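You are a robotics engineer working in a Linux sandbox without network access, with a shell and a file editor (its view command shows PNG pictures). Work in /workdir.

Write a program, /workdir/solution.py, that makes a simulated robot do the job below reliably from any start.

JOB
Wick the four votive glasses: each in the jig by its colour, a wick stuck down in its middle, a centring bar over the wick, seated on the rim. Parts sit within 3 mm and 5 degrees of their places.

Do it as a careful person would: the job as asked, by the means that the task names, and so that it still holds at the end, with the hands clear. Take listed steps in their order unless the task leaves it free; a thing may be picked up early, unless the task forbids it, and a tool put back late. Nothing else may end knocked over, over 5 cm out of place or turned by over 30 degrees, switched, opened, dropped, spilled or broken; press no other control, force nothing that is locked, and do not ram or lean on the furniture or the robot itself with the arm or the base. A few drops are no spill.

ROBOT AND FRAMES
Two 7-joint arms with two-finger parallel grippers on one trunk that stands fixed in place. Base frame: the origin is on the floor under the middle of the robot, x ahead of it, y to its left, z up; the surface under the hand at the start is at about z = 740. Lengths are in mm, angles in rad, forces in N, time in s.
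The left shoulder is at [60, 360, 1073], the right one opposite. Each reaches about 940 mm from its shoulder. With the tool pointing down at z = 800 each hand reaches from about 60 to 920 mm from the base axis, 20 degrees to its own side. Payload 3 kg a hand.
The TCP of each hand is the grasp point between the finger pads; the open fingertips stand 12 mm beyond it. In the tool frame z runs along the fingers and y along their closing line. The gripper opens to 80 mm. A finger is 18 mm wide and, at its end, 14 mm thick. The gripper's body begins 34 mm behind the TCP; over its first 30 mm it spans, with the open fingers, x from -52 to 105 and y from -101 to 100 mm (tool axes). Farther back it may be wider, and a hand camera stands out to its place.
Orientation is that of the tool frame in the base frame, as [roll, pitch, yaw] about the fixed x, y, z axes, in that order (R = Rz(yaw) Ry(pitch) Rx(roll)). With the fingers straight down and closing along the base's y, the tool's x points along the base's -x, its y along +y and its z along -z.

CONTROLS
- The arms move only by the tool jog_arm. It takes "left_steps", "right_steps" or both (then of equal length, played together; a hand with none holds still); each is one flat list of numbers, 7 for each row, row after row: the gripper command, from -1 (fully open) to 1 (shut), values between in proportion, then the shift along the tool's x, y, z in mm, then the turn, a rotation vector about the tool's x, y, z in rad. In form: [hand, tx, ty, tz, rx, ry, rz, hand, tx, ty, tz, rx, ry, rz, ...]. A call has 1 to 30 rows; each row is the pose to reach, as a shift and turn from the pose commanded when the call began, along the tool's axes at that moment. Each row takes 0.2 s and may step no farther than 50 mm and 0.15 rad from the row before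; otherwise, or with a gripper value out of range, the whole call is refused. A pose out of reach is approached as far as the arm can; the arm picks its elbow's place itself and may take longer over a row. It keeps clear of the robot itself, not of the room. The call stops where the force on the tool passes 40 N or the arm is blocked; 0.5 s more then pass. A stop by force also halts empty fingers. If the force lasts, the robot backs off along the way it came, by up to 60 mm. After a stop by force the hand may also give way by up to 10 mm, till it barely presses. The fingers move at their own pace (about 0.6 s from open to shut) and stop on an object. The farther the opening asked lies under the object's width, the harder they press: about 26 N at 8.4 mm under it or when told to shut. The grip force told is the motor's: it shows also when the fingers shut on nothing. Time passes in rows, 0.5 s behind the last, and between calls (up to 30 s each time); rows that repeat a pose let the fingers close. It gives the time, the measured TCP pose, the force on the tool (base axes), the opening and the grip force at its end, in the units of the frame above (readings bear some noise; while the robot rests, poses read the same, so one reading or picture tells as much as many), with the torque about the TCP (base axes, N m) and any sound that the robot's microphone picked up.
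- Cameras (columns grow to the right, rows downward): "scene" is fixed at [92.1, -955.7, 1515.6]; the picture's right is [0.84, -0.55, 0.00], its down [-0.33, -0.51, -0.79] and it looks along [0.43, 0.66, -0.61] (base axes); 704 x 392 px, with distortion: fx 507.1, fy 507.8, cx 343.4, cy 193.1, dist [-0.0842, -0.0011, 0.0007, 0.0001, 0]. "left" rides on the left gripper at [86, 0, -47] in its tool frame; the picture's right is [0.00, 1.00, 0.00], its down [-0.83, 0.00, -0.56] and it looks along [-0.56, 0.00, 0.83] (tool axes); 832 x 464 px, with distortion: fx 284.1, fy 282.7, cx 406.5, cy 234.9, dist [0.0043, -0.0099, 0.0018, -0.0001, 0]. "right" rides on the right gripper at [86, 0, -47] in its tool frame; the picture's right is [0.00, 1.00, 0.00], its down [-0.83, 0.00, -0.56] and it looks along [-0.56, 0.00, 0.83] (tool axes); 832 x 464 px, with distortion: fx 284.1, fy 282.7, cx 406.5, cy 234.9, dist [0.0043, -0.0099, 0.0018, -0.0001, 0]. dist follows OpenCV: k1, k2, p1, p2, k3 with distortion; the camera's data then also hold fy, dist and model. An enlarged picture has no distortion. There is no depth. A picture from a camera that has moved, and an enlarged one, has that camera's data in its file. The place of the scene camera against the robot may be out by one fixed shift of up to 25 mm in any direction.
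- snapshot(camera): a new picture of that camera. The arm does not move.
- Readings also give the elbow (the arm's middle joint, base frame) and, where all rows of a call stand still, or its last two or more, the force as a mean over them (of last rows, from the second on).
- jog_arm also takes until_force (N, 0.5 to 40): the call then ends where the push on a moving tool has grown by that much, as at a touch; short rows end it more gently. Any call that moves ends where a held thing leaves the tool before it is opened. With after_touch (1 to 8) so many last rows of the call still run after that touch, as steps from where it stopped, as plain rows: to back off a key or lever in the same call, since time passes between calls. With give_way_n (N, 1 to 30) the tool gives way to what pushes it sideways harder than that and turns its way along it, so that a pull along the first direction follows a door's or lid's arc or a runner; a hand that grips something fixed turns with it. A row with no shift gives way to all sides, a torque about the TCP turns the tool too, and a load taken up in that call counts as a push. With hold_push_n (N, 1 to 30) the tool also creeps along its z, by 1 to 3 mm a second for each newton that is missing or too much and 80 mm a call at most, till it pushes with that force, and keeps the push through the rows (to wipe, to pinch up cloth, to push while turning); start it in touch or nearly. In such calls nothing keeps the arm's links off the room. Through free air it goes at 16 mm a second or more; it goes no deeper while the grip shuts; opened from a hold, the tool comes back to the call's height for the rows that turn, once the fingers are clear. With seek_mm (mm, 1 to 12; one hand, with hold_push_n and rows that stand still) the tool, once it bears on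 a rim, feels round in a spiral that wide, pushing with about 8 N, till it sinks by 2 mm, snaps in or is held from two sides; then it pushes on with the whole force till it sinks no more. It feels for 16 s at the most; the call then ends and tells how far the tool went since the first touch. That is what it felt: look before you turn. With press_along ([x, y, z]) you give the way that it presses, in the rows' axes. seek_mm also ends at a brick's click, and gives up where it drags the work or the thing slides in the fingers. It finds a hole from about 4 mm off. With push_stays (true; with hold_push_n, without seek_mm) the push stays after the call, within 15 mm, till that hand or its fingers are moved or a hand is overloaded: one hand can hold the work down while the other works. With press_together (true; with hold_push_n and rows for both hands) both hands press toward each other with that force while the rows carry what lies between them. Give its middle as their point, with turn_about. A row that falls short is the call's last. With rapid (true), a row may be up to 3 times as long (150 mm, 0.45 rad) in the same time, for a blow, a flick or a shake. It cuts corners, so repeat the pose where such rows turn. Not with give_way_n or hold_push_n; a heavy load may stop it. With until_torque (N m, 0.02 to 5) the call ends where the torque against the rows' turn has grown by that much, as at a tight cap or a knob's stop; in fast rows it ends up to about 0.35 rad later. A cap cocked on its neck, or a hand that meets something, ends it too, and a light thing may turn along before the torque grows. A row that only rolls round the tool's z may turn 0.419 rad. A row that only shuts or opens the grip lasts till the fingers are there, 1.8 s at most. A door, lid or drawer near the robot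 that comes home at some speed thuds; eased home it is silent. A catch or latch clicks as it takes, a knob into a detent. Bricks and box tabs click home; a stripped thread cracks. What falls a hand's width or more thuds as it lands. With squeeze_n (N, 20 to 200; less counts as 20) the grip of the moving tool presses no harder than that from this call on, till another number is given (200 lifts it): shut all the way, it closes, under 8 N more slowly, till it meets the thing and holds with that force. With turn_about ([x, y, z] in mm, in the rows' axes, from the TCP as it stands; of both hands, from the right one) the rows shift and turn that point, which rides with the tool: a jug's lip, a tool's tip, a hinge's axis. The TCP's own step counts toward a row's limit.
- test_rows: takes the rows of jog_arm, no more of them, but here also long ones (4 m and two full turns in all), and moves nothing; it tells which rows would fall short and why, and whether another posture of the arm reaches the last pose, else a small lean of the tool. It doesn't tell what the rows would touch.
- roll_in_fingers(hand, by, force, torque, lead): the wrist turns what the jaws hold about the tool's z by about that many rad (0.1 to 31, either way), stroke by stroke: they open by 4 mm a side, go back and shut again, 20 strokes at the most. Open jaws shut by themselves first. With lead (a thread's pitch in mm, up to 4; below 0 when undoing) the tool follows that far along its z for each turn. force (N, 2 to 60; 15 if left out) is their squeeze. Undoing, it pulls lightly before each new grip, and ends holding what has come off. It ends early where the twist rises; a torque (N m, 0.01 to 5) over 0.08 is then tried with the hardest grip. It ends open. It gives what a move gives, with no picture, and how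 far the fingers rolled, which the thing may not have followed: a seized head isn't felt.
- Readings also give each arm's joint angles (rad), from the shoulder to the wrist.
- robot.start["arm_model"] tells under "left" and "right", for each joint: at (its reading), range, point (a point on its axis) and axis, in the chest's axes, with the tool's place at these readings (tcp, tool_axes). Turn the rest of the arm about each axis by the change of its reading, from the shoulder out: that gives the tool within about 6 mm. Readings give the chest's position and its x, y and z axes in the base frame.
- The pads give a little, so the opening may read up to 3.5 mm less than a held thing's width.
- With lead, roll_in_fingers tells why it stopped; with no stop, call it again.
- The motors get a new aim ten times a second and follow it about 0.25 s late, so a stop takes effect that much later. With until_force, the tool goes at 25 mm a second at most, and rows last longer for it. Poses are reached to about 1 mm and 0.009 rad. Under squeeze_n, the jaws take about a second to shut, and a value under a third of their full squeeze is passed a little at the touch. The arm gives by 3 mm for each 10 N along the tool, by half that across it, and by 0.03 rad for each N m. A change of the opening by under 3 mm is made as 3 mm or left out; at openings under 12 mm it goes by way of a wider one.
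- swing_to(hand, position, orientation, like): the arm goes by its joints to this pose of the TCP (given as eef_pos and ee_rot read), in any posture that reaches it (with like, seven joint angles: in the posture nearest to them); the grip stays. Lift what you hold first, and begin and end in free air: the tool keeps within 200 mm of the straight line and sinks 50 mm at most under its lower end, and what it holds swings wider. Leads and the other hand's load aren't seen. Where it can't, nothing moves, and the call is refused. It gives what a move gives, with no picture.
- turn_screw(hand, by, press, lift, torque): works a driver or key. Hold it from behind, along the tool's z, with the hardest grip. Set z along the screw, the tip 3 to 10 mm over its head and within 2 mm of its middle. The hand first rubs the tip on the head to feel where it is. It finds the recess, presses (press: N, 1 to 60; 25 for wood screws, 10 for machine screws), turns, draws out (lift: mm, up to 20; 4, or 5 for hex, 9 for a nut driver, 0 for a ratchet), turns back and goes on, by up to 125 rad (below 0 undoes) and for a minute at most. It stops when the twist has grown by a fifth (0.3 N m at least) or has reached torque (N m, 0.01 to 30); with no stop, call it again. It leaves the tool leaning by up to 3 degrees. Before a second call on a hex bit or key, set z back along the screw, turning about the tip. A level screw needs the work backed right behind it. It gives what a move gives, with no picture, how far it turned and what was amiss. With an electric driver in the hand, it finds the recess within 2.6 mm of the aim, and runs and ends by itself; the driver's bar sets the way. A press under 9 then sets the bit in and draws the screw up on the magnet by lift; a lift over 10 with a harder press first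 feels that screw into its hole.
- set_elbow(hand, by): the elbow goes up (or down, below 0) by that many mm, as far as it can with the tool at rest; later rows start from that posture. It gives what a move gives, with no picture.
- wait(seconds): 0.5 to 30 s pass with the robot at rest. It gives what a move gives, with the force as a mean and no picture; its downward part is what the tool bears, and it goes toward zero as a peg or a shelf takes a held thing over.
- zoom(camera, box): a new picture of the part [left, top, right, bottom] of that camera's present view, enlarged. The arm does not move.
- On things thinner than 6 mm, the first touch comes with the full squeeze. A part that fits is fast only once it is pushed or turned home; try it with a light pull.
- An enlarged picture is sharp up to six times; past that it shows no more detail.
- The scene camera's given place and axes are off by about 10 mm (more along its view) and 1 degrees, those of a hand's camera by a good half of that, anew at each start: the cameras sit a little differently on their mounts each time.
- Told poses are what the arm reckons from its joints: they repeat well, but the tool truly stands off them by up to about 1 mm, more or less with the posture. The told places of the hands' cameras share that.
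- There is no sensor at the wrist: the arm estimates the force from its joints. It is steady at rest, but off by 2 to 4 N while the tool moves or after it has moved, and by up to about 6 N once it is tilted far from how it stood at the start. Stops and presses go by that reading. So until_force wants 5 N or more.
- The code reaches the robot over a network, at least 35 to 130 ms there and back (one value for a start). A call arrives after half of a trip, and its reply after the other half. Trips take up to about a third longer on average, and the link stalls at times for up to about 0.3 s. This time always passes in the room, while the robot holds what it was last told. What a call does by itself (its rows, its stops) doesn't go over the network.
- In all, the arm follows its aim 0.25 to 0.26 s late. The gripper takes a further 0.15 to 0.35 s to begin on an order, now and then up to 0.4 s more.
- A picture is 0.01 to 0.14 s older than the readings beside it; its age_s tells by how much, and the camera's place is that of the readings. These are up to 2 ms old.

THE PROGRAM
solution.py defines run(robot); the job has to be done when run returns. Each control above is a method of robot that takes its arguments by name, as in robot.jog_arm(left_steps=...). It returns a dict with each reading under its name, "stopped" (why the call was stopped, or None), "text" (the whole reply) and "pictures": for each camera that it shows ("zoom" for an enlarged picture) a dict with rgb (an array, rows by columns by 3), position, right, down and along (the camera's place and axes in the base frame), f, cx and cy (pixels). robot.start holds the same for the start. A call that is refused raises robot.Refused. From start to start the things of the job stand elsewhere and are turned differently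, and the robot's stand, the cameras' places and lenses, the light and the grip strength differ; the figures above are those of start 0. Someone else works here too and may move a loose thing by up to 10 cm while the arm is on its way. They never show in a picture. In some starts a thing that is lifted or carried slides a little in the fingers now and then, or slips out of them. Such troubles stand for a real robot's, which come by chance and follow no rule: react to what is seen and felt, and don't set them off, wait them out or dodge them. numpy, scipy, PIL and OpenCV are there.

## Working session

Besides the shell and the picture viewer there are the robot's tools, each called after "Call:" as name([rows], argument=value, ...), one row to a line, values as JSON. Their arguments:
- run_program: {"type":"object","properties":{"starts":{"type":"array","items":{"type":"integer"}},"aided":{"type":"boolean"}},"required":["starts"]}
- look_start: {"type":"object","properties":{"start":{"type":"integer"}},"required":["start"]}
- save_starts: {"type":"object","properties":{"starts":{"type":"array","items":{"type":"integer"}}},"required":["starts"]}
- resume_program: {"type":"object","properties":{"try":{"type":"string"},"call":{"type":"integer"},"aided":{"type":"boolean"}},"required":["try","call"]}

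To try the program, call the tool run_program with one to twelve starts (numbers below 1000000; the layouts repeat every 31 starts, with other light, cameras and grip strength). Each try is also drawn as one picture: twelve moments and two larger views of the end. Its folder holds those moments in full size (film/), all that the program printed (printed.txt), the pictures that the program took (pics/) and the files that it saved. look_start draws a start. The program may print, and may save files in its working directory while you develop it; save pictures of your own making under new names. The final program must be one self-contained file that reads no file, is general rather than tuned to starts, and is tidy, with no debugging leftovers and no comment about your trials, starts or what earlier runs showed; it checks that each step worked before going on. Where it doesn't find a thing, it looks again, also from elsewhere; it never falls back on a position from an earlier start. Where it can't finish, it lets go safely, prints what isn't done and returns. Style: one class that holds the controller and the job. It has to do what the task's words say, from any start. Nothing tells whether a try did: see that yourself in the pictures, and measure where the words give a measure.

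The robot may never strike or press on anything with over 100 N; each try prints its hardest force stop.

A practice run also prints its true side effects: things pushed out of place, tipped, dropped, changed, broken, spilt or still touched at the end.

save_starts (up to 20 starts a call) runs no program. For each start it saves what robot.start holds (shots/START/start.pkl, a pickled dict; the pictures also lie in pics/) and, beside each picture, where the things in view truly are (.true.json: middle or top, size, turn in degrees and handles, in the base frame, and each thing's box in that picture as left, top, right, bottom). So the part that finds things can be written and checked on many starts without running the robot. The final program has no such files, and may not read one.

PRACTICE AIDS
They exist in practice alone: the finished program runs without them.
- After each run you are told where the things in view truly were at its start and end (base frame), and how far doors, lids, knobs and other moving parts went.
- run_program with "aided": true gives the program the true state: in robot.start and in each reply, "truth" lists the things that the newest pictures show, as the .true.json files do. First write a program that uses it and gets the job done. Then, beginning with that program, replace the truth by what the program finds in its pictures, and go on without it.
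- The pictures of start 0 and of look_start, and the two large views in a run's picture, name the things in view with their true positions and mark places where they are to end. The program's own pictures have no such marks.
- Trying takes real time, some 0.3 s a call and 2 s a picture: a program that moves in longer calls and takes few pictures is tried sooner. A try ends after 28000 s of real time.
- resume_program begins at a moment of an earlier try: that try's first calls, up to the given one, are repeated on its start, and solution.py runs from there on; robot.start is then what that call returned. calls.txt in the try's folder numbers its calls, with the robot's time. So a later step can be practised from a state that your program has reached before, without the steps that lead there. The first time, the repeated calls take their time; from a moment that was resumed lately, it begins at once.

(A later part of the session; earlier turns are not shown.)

```bash
cd /workdir && cat src/p1*.py src/p2*.py
```

```text
"""Wick four votive glasses: glasses into the jig, then the wicks, then the centring bars.

Lengths are in mm and angles in rad. A hand's pose is [x, y, z, yaw, lean, tilt]: with the
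angles at zero the fingers point down and close along the base's y; lean turns them about
their closing line, away from the hand camera, and tilt takes that line out of level. A thing
has a frame (R, p) in the middle of its underside, with z up when it stands.
"""
import itertools
from types import SimpleNamespace as Record

import cv2
import numpy as np
from scipy.optimize import least_squares, linear_sum_assignment
from scipy.spatial.transform import Rotation

HANDS = ("left", "right")
UP = np.array([0.0, 0.0, 1.0])
TABLE_Z = 740.0
WORK_CENTRE, WORK_HALF = (650.0, -230.0), (370.0, 690.0)

JIG_HALF, JIG_HEIGHT = (49.0, 168.0), 22.0
POCKET_X, POCKET_YS, POCKET_FLOOR, POCKET_RADIUS = 8.0, (-126.0, -42.0, 42.0, 126.0), 8.0, 28.3
DOT_X, DOT_RADIUS = -36.0, 8.4
GLASS_RADIUS, GLASS_BORE, GLASS_HEIGHT, GLASS_FLOOR, GLASS_HEEL = 27.0, 24.0, 62.0, 6.0, 3.0
WICK_RADIUS, WICK_HEIGHT, TAB_RADIUS, TAB_HEIGHT = 1.3, 92.0, 10.0, 1.5
BAR_HALF, BAR_HEIGHT, BAR_BOSS = (36.0, 9.0), 16.0, 4.0
SLOT_HALF, FUNNEL_HALF = (6.0, 2.5), (10.0, 5.5)
BOARD_HALF, BOARD_HEIGHT, WICK_PITCH = (110.0, 35.0), 4.0, 54.0
LEAFLET_HALF, LEAFLET_LENGTH, LEAFLET_LEAN, LEAFLET_DEPTH = 210.0, 302.0, 0.51, 195.0

# Tints: log(red / green) and log(blue / green), less those of the table.
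TINTS = {"yellow": (0.24, -0.51), "blue": (-0.13, 0.29),
         "pink": (0.36, 0.11), "green": (-0.22, -0.15)}

CAMERA_AT = np.array([86.0, 0.0, -47.5])
CAMERA_AXES = np.array([[0.0, 1.0, 0.0], [-0.8268, 0.0, -0.5625], [-0.5625, 0.0, 0.8268]]).T
FULL_OPENING = 80.0
PAD_AT = np.array([0.0, 0.0, 3.0])

STAGES = ("glass in the jig", "wick stuck down", "bar on the rim")
WICK_PRESS, BAR_PRESS = 13.0, 11.0
ROWS_PER_CALL = 9
BULGES = (0, -0.13, 0.13, -0.26, 0.26, -0.4, 0.4)
ALL_YAWS = np.radians(np.arange(-270, 271, 10.0))
LEAN_RANGES = {"glass": (-1.05, 0.79), "wick": (-1.05, 0.79), "bar": (-0.79, 0.48)}
SAFE_TILT = 0.45  # A glass or bar that is let go at this tilt falls back on its underside.

HOME = {"left": (390, 370, 1060, 0, 0, 0), "right": (390, -500, 1060, 0, 0, 0)}
LOOKOUTS = {"left": [(410, 90, 1080, 0, 0, 0), (610, 110, 1040, 0, 0, 0)],
            "right": [(450, -260, 1090, 0, 0, 0), (620, -540, 1035, 0, -0.15, 0),
                      (440, -560, 1035, 0, -0.15, 0)]}


# ---------------------------------------------------------------- geometry

def unit(v):
    return v / (np.linalg.norm(v, axis=-1, keepdims=True) + 1e-9)


def wrap(angle, period=2 * np.pi):
    return (angle + period / 2) % period - period / 2


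def turn(axis, angles):
    """Rotation matrices about one axis."""
    return Rotation.from_rotvec(np.multiply.outer(angles, axis)).as_matrix()


def bearing(v):
    return np.arctan2(v[..., 1], v[..., 0])


def heading(R):
    return bearing(R[:, 0])


def upright(thing):
    return thing.R[2, 2] > np.cos(0.09)


def tool_axes(poses):
    """The tool's orientation for one pose or many."""
    angles = np.asarray(poses)[..., [3, 5, 4]] * (1, 1, -1)
    return Rotation.from_euler("ZXY", angles).as_matrix() * (-1, 1, -1)


def tool_angles(R):
    return Rotation.from_matrix(R * (-1, 1, -1)).as_euler("ZXY")[[0, 2, 1]] * (1, -1, 1)


def raised(pose, by):
    return pose + np.multiply.outer(by, [0, 0, 1, 0, 0, 0])


def grid(*axes):
    return np.stack(np.meshgrid(*axes, indexing="ij"), -1)


# ---------------------------------------------------------------- outlines
# An outline lists a thing's visible edges as rows of [point, tangent] in its own frame,
# for a camera at `eye` in that frame.

def circle(x, y, z, radius, count):
    a = np.linspace(0, 2 * np.pi, count, endpoint=False)
    return np.c_[x + radius * np.cos(a), y + radius * np.sin(a), z + 0 * a,
                 -np.sin(a), np.cos(a), 0 * a]


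def line(start, end, count):
    along = np.subtract(end, start)
    points = start + np.outer((np.arange(count) + 1) / (count + 1), along)
    return np.c_[points, np.tile(unit(along), (count, 1))]


def rectangle(half, z, counts):
    x, y = half
    return np.vstack([line((-x, k * y, z), (x, k * y, z), counts[0]) for k in (-1, 1)]
                     + [line((k * x, -y, z), (k * x, y, z), counts[1]) for k in (-1, 1)])


def near_sides(eye, edge):
    """Those sides of a rectangle that face the camera."""
    outward = np.sign(edge[:, :2]) * np.abs(edge[:, [4, 3]])
    return edge[(unit(eye - edge[:, :3])[:, :2] * outward).sum(1) > 0.1]


def flanks(eye, radius, low, high, count):
    """The two silhouette lines of an upright cylinder."""
    distance = np.hypot(eye[0], eye[1])
    if distance < radius + 15:
        return np.empty((0, 6))
    angles = np.arctan2(eye[1], eye[0]) + np.array([-1, 1]) * np.arccos(radius / distance)
    return np.vstack([line((x, y, low), (x, y, high), count)
                      for x, y in radius * np.c_[np.cos(angles), np.sin(angles)]])


def rim_outline(eye):
    return np.vstack([circle(0, 0, GLASS_HEIGHT, r, 48) for r in (GLASS_RADIUS, GLASS_BORE)])


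def bridged_rim_outline(eye):
    rim = rim_outline(eye)
    return rim[np.abs(rim[:, 1]) > BAR_HALF[1] + 3]


def glass_outline(eye):
    def near_side(edge):
        return edge[((eye[:2] - edge[:, :2]) * edge[:, :2]).sum(1) > 0]
    foot, lip = (circle(0, 0, z, GLASS_RADIUS, 48) for z in (GLASS_HEEL, GLASS_HEIGHT))
    return np.vstack([rim_outline(eye) if eye[2] > GLASS_HEIGHT + 8 else near_side(lip),
                      foot if eye[2] < 0 else near_side(foot),
                      flanks(eye, GLASS_RADIUS, 0, GLASS_HEIGHT, 12)])


def tab_outline(eye):
    return circle(0, 0, TAB_HEIGHT, TAB_RADIUS, 40)


def wick_outline(eye):
    return np.vstack([tab_outline(eye), flanks(eye, WICK_RADIUS, 6, WICK_HEIGHT, 16)])


def pinched_wick_outline(eye):
    """A wick looks narrower between the fingers."""
    across = unit(np.cross(UP, eye))
    narrow = np.eye(3) - 0.12 * np.outer(across, across)
    return (wick_outline(eye).reshape(-1, 3) @ narrow).reshape(-1, 6)


def wick_end_outline(eye):
    return np.vstack([circle(0, 0, WICK_HEIGHT, WICK_RADIUS, 16),
                      flanks(eye, WICK_RADIUS, WICK_HEIGHT - 14, WICK_HEIGHT, 10)])


def upper_wick_outline(eye):
    """The part of a wick that shows above the glasses."""
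    return np.vstack([circle(0, 0, WICK_HEIGHT, WICK_RADIUS, 6),
                      flanks(eye, WICK_RADIUS, GLASS_HEIGHT - GLASS_FLOOR, WICK_HEIGHT, 16)])


def bar_outline(eye):
    upper, lower = rectangle(BAR_HALF, BAR_HEIGHT, (20, 8)), rectangle(BAR_HALF, BAR_BOSS, (20, 6))
    lower[np.abs(lower[:, 0]) < 19, 2] = 0
    if eye[2] > BAR_HEIGHT + 20:
        return np.vstack([upper, near_sides(eye, lower), rectangle(SLOT_HALF, BAR_HEIGHT, (8, 5))])
    if eye[2] < -20:
        return np.vstack([lower, near_sides(eye, upper), rectangle(FUNNEL_HALF, 0, (8, 5))])
    x, y = BAR_HALF * np.sign(eye[:2])
    ends = [line((k * x, y, BAR_BOSS), (k * x, y, BAR_HEIGHT), 8) for k in (-1, 1)]
    return np.vstack([near_sides(eye, upper), near_sides(eye, lower), *ends])


def jig_outline(eye):
    return np.vstack([rectangle(JIG_HALF, JIG_HEIGHT, (44, 16))]
                     + [circle(DOT_X, y, JIG_HEIGHT, DOT_RADIUS, 24) for y in POCKET_YS])


def empty_jig_outline(eye):
    """The jig with its pockets and its foot, which show even where glare pales the dots."""
    top, foot = (rectangle(JIG_HALF, z, (8, 20)) for z in (JIG_HEIGHT, 0))
    return np.vstack([top, near_sides(eye, foot)]
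                     + [circle(POCKET_X, y, JIG_HEIGHT - 1, POCKET_RADIUS, 20) for y in POCKET_YS]
                     + [circle(DOT_X, y, JIG_HEIGHT, DOT_RADIUS, 10) for y in POCKET_YS])


def leaflet_outline(eye):
    """The card's border and ruled panels; its frame is in the middle of its lower edge."""
    def at(y, t):
        return t * np.sin(LEAFLET_LEAN), y, 2 + t * np.cos(LEAFLET_LEAN)
    return np.vstack([line(at(-LEAFLET_HALF, t), at(LEAFLET_HALF, t), 20) for t in (0, 140)]
                     + [line(at(y, 0), at(y, 270), 10)
                        for y in (-LEAFLET_HALF, -67.3, 67.3, LEAFLET_HALF)])


# ---------------------------------------------------------------- camera
# A view is a picture with the tool's frame (R, p) and the record of its camera. The
# camera's `mount` is its shift and turn away from the nominal place on the hand.

def tool_frame_of(picture):
    axes = np.array([picture["right"], picture["down"], picture["along"]]).T
    R = Rotation.from_matrix(axes @ CAMERA_AXES.T).as_matrix()
    return R, np.asarray(picture["position"]) - R @ CAMERA_AT


def make_view(picture, camera, opening):
    R, p = tool_frame_of(picture)
    image = cv2.GaussianBlur(np.asarray(picture["rgb"], np.float32), (0, 0), 0.8)
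    view = Record(R=R, p=p + camera.offset, camera=camera, image=image, blurred={},
                  focal=np.array([picture["f"], picture.get("fy", picture["f"])]),
                  centre=np.array([picture["cx"], picture["cy"]]),
                  distortion=picture.get("dist", np.zeros(5)))
    log = np.log(image + 8)
    view.colour = np.dstack([log[..., 0] - log[..., 1], log[..., 2] - log[..., 1], log[..., 1]])

    # Edge directions as doubled angles, of a length that saturates for clear edges.
    gx, gy = (cv2.Sobel(image, cv2.CV_32F, *d, scale=1 / 8) for d in ((1, 0), (0, 1)))
    xx, yy, xy = (gx * gx).sum(2), (gy * gy).sum(2), (gx * gy).sum(2)
    grain = max(3.0, 5 * float(np.median((xx + yy)[::4, ::4])))
    view.edges = np.dstack([xx - yy, 2 * xy]) / (xx + yy + grain)[..., None]
    view.faint = np.sqrt(grain)

    view.clear = np.zeros(image.shape[:2], np.float32)
    view.clear[4:-4, 4:-4] = 1
    sections = [(13, -0.3, 15), (-7, -0.3, 15), (-24, 7, 25), (-36, 7, 25)]
    for side, part in itertools.product((-1, 1), zip(sections, sections[1:])):
        corners = [(x, side * (opening / 2 + y), z)
                   for z, *ys in part for y in ys for x in (-10.5, 10.5)]
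        pixels = project(view, view.p + np.array(corners) @ R.T)
        cv2.fillConvexPoly(view.clear, cv2.convexHull(pixels.astype(np.int32)), 0)
    view.edges *= view.clear[..., None]
    return view


def eye_of(view):
    return view.p + view.R @ (CAMERA_AT + view.camera.mount[:3])


def project(view, points):
    axes = view.R @ CAMERA_AXES @ Rotation.from_rotvec(view.camera.mount[3:]).as_matrix()
    q = (points - eye_of(view)) @ axes
    depth = np.maximum(q[..., 2], 1.0)
    x, y = np.clip(q[..., 0] / depth, -9, 9), np.clip(q[..., 1] / depth, -9, 9)
    if np.any(view.distortion):
        k1, k2, p1, p2, k3 = view.distortion
        r = np.minimum(x * x + y * y, 4.0)
        gain = 1 + r * (k1 + r * (k2 + r * k3))
        x, y = (x * gain + 2 * p1 * x * y + p2 * (r + 2 * x * x),
                y * gain + 2 * p2 * x * y + p1 * (r + 2 * y * y))
    return np.stack([x, y], -1) * view.focal + view.centre


def sample(layer, pixels):
    """A picture layer's values at a two-dimensional array of pixels; zero outside it."""
    return cv2.remap(layer, pixels.astype(np.float32), None, cv2.INTER_LINEAR)


def level_grid(centre, half, step, z):
    xs, ys = (c + np.arange(-h, h + step / 2, step) for c, h in zip(centre, half))
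    return grid(xs, ys, [z])[:, :, 0]


def colours_at(view, points):
    """Tints and log brightness against the table's, and whether the points are in sight."""
    pixels = project(view, points)
    seen = sample(view.clear, pixels)
    return (sample(view.colour, pixels) - view.camera.table) * seen[..., None], seen


def table_colour(view):
    pixels = project(view, level_grid(WORK_CENTRE, (200, 450), 5, TABLE_Z))
    return np.median(sample(view.colour, pixels)[sample(view.clear, pixels) > 0.9], axis=0)


def ramp(value, low, high):
    return np.clip((value - low) / (high - low), 0, 1).astype(np.float32)


def likeness(colours, tint):
    """From 0 to 1: how well colours match a tint, which glare may have paled."""
    length = np.linalg.norm(tint)
    along = colours[..., :2] @ np.array(tint) / length
    across = np.abs(colours[..., :2] @ np.array([-tint[1], tint[0]])) / length
    return (ramp(along, 0.2 * length, 0.5 * length)
            * ramp(np.arctan2(across, along), 0.55, 0.3))


def peaks(score, least, spacing, most):
    """Indices of the highest peaks of a map, at least `spacing` cells from each other."""
    score, found = score.astype(np.float32), []
    while len(found) < most and score.max() > least:
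        i, j = np.unravel_index(score.argmax(), score.shape)
        found.append((i, j))
        cv2.circle(score, (int(j), int(i)), spacing, -1.0, -1)
    return found


def mean_over(layer, mask):
    return cv2.filter2D(layer, -1, (mask / mask.sum()).astype(np.float32),
                        borderType=cv2.BORDER_CONSTANT)


# ---------------------------------------------------------------- fitting outlines

def image_outline(view, outline, R, p):
    """Pixels and edge normals of an outline, for one frame or many."""
    R = np.swapaxes(R, -1, -2)
    points = outline[:, :3] @ R + p[..., None, :]
    pixels = project(view, points)
    along = unit(project(view, points + 0.2 * outline[:, 3:] @ R) - pixels)
    return pixels, along[..., ::-1] * (1, -1)


def agreement(view, outline, R, p, blur):
    """For many frames: how well each outline point lies along an edge, and if it is in sight."""
    blur = round(min(max(blur, 0.5), 8.0) * 2) / 2
    if blur not in view.blurred:
        view.blurred[blur] = cv2.GaussianBlur(view.edges, (0, 0), blur)
    pixels, n = image_outline(view, outline, R, p)
    field = sample(view.blurred[blur], pixels)
    return (field[..., 0] * (n[..., 0] ** 2 - n[..., 1] ** 2)
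            + field[..., 1] * 2 * n[..., 0] * n[..., 1]), sample(view.clear, pixels)


def mean_in_sight(scores, seen):
    return scores.sum(1) / np.maximum(seen.sum(1), 0.5 * seen.shape[1])


def nearest_edges(view, outline, R, p, reach):
    """The outline's points that have an edge within `reach` pixels, with edge and normal."""
    pixels, normals = image_outline(view, outline, R, p)
    steps = np.arange(-reach - 1, reach + 1.01, 0.5)
    across = pixels[:, None] + steps[:, None] * normals[:, None]
    along = (normals[:, ::-1] * (1, -1))[:, None]
    profile = sum(sample(view.image, across + k * along) for k in (-1.3, 0, 1.3)) / 3
    slope = np.linalg.norm(profile[:, 2:] - profile[:, :-2], axis=2)
    before, here, after = slope[:, :-2], slope[:, 1:-1], slope[:, 2:]
    strength = here * ((here > before) & (here >= after) & (here > view.faint))
    best = (np.sqrt(strength) * np.exp(-(steps[2:-2] / reach) ** 2)).argmax(1)
    at = np.arange(len(best)), best
    bend = np.minimum(before[at] - 2 * here[at] + after[at], -1e-6)
    shift = steps[2:-2][best] + 0.25 * (before[at] - after[at]) / bend
    good = (strength[at] > 0) & (sample(view.clear, across).min(1) > 0.9)
    return outline[good, :3], (pixels + shift[:, None] * normals)[good], normals[good]


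def scale_at(view, point):
    """Pixels to the mm at a point."""
    return view.focal[0] / np.linalg.norm(point - eye_of(view))


def outline_in(view, shape, R, p):
    return shape((eye_of(view) - p) @ R)


def refine(views, shape, frame, x, spread, reaches):
    """Least-squares fit of an outline to the edges near it; `frame` maps x to (R, p)."""
    for reach in reaches:
        R, p = frame(x)
        found = [nearest_edges(v, outline_in(v, shape, R, p), R, p, reach) for v in views]

        def misses(y):
            R, p = frame(y)
            return np.concatenate([((project(v, points @ R.T + p) - edges) * normals).sum(1)
                                   for v, (points, edges, normals) in zip(views, found)]
                                  + [y / spread])
        x = least_squares(misses, x, loss="cauchy", f_scale=reach / 4, x_scale=spread,
                          max_nfev=15).x
    return x


def support(views, shape, R, p):
    """From 0 to 1: how much of an outline the pictures bear out."""
    parts = [agreement(v, outline_in(v, shape, R, p), R[None], p[None], 0.5) for v in views]
    return mean_in_sight(*(np.hstack(part) for part in zip(*parts)))[0]


def best_trial(views, shape, frame, spans, steps):
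    """Of a grid of x within `spans`, the one at which an outline fits best, and its score."""
    trials = grid(*[np.arange(-round(s / d), round(s / d) + 1) * d
                    for s, d in zip(spans, steps)]).reshape(-1, len(spans))
    R, p = frame(np.zeros(len(spans)))
    score = -0.03 * ((trials / spans) ** 2).mean(1)
    for view in views:
        outline, blur = outline_in(view, shape, R, p), 0.5 * steps[0] * scale_at(view, p)
        for i in range(0, len(trials), 2000):
            chunk = slice(i, i + 2000)
            score[chunk] += mean_in_sight(*agreement(view, outline, *frame(trials[chunk]), blur))
    return trials[score.argmax()], score.max()


def fit(views, shape, frame, spans, steps):
    """Search x within `spans` for the frame in which an outline fits best, then refine it."""
    x, _ = best_trial(views, shape, frame, spans, steps)
    reach = np.clip(1.2 * steps[0] * max(scale_at(v, frame(x)[1]) for v in views), 2.5, 7)
    x = refine(views, shape, frame, x, np.array(spans, float), (reach, 2.5, 2))
    R, p = frame(x)
    return Record(R=R, p=p, x=x, support=support(views, shape, R, p))


def sliding(p, R=np.eye(3)):
    """Frames of a thing on a level surface, by x = [shift in x and y] and, if given, its turn."""
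    def frame(x):
        angle = x[..., 2] if x.shape[-1] > 2 else 0 * x[..., 0]
        return turn(UP, angle) @ R, p + x[..., :2] @ np.eye(3)[:2]
    return frame


def floating(p, R):
    """The same where the level is not known, by x = [shift in x, y and z, turn]."""
    def frame(x):
        return turn(UP, x[..., 3]) @ R, p + x[..., :3]
    return frame


def tumbling(middle, R):
    """Frames of a glass, by x = [shift of its middle, turn about its own x and y]."""
    def frame(x):
        turned = R @ Rotation.from_rotvec(x[..., 3:] @ np.eye(3)[:2]).as_matrix()
        return turned, middle + x[..., :3] - turned[..., 2] * GLASS_HEIGHT / 2
    return frame


# ---------------------------------------------------------------- finding things

def best_oblongs(layer, half, border, step, yaw_count):
    """For each cell: how well the layer fills an oblong but not its border, and at what yaw."""
    size = int((np.hypot(*half) + border[1]) / step)
    offsets = grid(*[np.arange(-size, size + 1) * step] * 2)
    yaws = np.linspace(-np.pi / 2, np.pi / 2, yaw_count, endpoint=False)
    scores = []
    for yaw in yaws:
        beyond = (np.abs(offsets @ turn(UP, yaw)[:2, :2]) - half).max(-1)
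        inside, around = beyond <= 0, (beyond > border[0]) & (beyond <= border[1])
        kernel = (inside / inside.sum() - around / around.sum()).astype(np.float32)
        scores.append(cv2.filter2D(layer, -1, kernel, borderType=cv2.BORDER_REPLICATE))
    return np.max(scores, 0), yaws[np.argmax(scores, 0)]


def sight_jig(view, R, p):
    """The jig near a given frame, as a camera shows it before it is calibrated."""
    return fit([view], empty_jig_outline, floating(p, R), (24, 24, 21, 0.05), (4, 4, 7, 0.025))


def find_jig(views):
    """The rough frame of the wooden oblong that looks most like the jig, or None."""
    points, rough = level_grid(WORK_CENTRE, WORK_HALF, 4, TABLE_Z + JIG_HEIGHT), []
    for view in views:
        red, blue, _ = np.moveaxis(colours_at(view, points)[0], -1, 0)
        wood = ramp(red - blue, 0.12, 0.27) * ramp(red, 0.02, 0.1)
        score, yaws = best_oblongs(wood, JIG_HALF, (0, 24), 4, 60)
        for at, flip in itertools.product(peaks(score, 0.2, 30, 3), (0, np.pi)):
            frame = sliding(points[at] - JIG_HEIGHT * UP, turn(UP, yaws[at] + flip))
            jig = fit([view], empty_jig_outline, frame, (48, 96, 0.1), (4, 4, 0.025))
            jig.support = np.mean([sight_jig(v, jig.R, jig.p).support for v in views])
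            rough.append(jig)
    return max((j for j in rough if j.support > 0.42), key=lambda j: j.support, default=None)


def calibrate(sightings):
    """Set a camera's mount from (view, rough jig) pairs; gives the jig as that hand finds it."""
    views = [view for view, _ in sightings]
    camera, first = views[0].camera, sightings[0][1]
    place = sliding(np.r_[first.p[:2], TABLE_Z], first.R)
    spread = np.array([50, 50, 0.3, 10, 10, 10, 0.02, 0.02, 0.02])
    marks = grid((DOT_X, -DOT_X), POCKET_YS, [JIG_HEIGHT]).reshape(-1, 3)
    pixels = np.array([project(view, marks @ jig.R.T + jig.p) for view, jig in sightings])

    def frame(x):
        camera.mount = x[3:].copy()
        return place(x[:3])

    def misses(x):
        R, p = frame(x)
        return np.r_[([project(v, marks @ R.T + p) for v in views] - pixels).ravel(), x / spread]
    x = least_squares(misses, np.zeros(9), loss="soft_l1", x_scale=spread).x
    x = refine(views, empty_jig_outline, frame, x, spread, (7, 4))
    R, p = frame(refine(views, jig_outline, frame, x, spread, (3, 2, 2)))
    return Record(R=R, p=p, support=min(support([v], empty_jig_outline, R, p) for v in views))


def dot_colours(views, jig):
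    """The colours' names in the order of the pockets."""
    spots = np.array([circle(DOT_X, y, JIG_HEIGHT, 3, 8)[:, :3] for y in POCKET_YS])
    tints = sum(colours_at(view, spots @ jig.R.T + jig.p)[0].sum(1) for view in views)[:, :2]
    _, order = linear_sum_assignment(-unit(tints) @ unit(np.array(list(TINTS.values()))).T)
    return [list(TINTS)[k] for k in order]


def find_leaflet(views, jig):
    """The leaflet that stands behind the jig."""
    frame = sliding(jig.p + (220, 0, 0))
    rough = fit(views, leaflet_outline, frame, (170, 300, 0.42), (10, 10, 0.06))
    return fit(views, leaflet_outline, sliding(rough.p, rough.R), (15, 15, 0.06), (3, 3, 0.015))


def find_glasses(view):
    rims = level_grid(WORK_CENTRE, WORK_HALF, 2, TABLE_Z + GLASS_HEIGHT)
    at_rim, _ = colours_at(view, rims)
    at_waist, _ = colours_at(view, rims - 45 * UP)
    radius = np.linalg.norm(grid(*[np.arange(-40, 41, 2)] * 2), axis=-1)
    disc, ring = radius < GLASS_RADIUS, (radius > GLASS_RADIUS + 2) & (radius < 38)
    for colour, tint in TINTS.items():
        like = likeness(at_rim, tint)
        score = (0.7 * mean_over(like, disc) + 0.3 * mean_over(likeness(at_waist, tint), disc)
                 - 0.8 * mean_over(like, ring))
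        for at in peaks(score, 0.25, 25, 3):
            glass = fit([view], glass_outline, sliding(rims[at] - GLASS_HEIGHT * UP),
                        (16, 16), (2, 2))
            if glass.support > 0.45:
                yield Record(kind="glass", colour=colour, R=glass.R, p=glass.p,
                             merit=glass.support * score[at])


def colour_patches(views, colour):
    """Points at which some views show a patch of a glass's colour and size."""
    points = level_grid(WORK_CENTRE, np.add(WORK_HALF, 80), 4, TABLE_Z + 38)
    like = seen = 0
    for view in views:
        colours, clear = colours_at(view, points)
        steep = unit(eye_of(view) - points)[..., 2] > 0.55
        like, seen = like + steep * likeness(colours, TINTS[colour]), seen + steep * clear
    like /= np.maximum(seen, 1)
    radius = np.linalg.norm(grid(*[np.arange(-68, 69, 4)] * 2), axis=-1)
    score = mean_over(like, radius < 26) - mean_over(like, (radius > 52) & (radius < 68))
    return [points[at] for at in peaks(score, 0.15, 10, 2)]


def find_stray_glass(views, colour):
    """A glass however it stands or lies, from close views out of several directions, or None."""
    def evidence(glass):
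        core = glass.p + grid((-12, 12), (-12, 12), (15, 31, 47)).reshape(1, -1, 3) @ glass.R.T
        return (glass.support - 0.4) * sum(
            len(outline_in(view, glass_outline, glass.R, glass.p))
            * ramp(likeness(colours_at(view, core)[0], TINTS[colour]).mean(), 0.1, 0.5)
            for view in views)
    attitudes = [turn(UP, yaw) @ turn((0, 1, 0), tilt) for tilt in np.radians(range(0, 91, 15))
                 for yaw in np.linspace(0, 2 * np.pi, 1 + int(23 * np.sin(tilt)), False)]
    frames = [tumbling(p, R) for p in colour_patches(views, colour) for R in attitudes]
    search = (16, 16, 16, 0.15, 0.15), (4, 4, 4, 1, 1)
    frames.sort(key=lambda frame: -best_trial(views, glass_outline, frame, *search)[1])
    glass = max((fit(views, glass_outline, frame, *search) for frame in frames[:14]),
                key=evidence, default=None)
    if glass is None or evidence(glass) < 25:
        return None
    return Record(kind="glass", colour=colour, p=glass.p,
                  R=np.eye(3) if upright(glass) else glass.R)


def find_wicks(view):
    feet = level_grid(WORK_CENTRE, WORK_HALF, 1.5, TABLE_Z + BOARD_HEIGHT)
    pixels = project(view, feet + TAB_HEIGHT * UP)

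    def facing(field, direction):
        x, y = np.moveaxis(unit(direction), -1, 0).astype(np.float32)
        return field[..., 0] * (y * y - x * x) - field[..., 1] * 2 * x * y

    # A round tab on the board with a stem that runs straight up from its middle.
    field, (per_x, per_y) = sample(view.edges, pixels), np.gradient(pixels, axis=(0, 1))
    tab = 0
    for x, y, _, tx, ty, _ in circle(0, 0, 0, TAB_RADIUS / 1.5, 16)[:8]:
        edge = facing(field, tx * per_x + ty * per_y)
        tab = tab + sum(np.roll(edge, (round(k * x), round(k * y)), (0, 1)) for k in (-1, 1)) / 16
    feet = np.array([feet[at] for at in peaks(tab, 0.3, 4, 60)]).reshape(-1, 3)
    stem = line((0, 0, 10), (0, 0, WICK_HEIGHT), 16)
    for foot in feet:
        along = agreement(view, stem, np.eye(3), foot[None], 2.5 * scale_at(view, foot))[0]
        if np.median(along) > 0.1:
            wick = fit([view], wick_outline, sliding(foot), (3, 3), (1, 1))
            if wick.support > 0.45:
                yield Record(kind="wick", colour=None, R=wick.R, p=wick.p, merit=wick.support)


def bar_likeness(colours):
    """From 0 to 1: how much colours look like the bars' dark brown."""
    return (ramp(colours[..., 0], 0.08, 0.18) * ramp(colours[..., 1], 0.16, 0.08)
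            * ramp(colours[..., 2], 0.25, 0.0))


def find_bars(view):
    points = level_grid(WORK_CENTRE, WORK_HALF, 2, TABLE_Z + 10)
    score, yaws = best_oblongs(bar_likeness(colours_at(view, points)[0]), BAR_HALF, (7, 15), 2, 24)
    for at in peaks(score, 0.5, 11, 10):
        bar = fit([view], bar_outline, sliding(points[at] - 10 * UP, turn(UP, yaws[at])),
                  (9, 9, 0.2), (1.5, 1.5, 0.05))
        if bar.support > 0.45:
            yield Record(kind="bar", colour=None, R=bar.R, p=bar.p, merit=bar.support * score[at])


FINDERS = {"glass": find_glasses, "wick": find_wicks, "bar": find_bars}


def adopt(thing, fits, least):
    """Give a thing the frame of the best of some fits, if its support reaches `least`."""
    good = [found for found in fits if found.support >= least]
    if good:
        best = max(good, key=lambda found: found.support)
        thing.R, thing.p = best.R, best.p
    return bool(good)


def apart(one, other):
    return np.linalg.norm((one.p - other.p)[:2])


def coincide(one, other):
    return apart(one, other) < (40 if one.kind == "glass" else 16)


def things_in(views, kind):
    """The things of a kind that some views show, those that most views bear out first."""
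    sightings = [(thing.merit * np.sqrt(scale_at(view, thing.p)), index, thing)
                 for index, view in enumerate(views) for thing in FINDERS[kind](view)]
    things = []
    for merit, index, thing in sorted(sightings, key=lambda sighting: -sighting[0]):
        same = next((t for t in things if coincide(t, thing)), None)
        if same is None:
            things.append(same := Record(**vars(thing), votes={}))
        same.votes.setdefault(index, merit)
    for thing in things:
        in_row = [t for t in things if kind == "wick" and abs(apart(t, thing) - WICK_PITCH) < 4]
        thing.merit = (sum(thing.votes.values())
                       + 0.4 * max((sum(t.votes.values()) for t in in_row), default=0))
    return sorted((t for t in things if t.merit > 0.55), key=lambda t: -t.merit)
```

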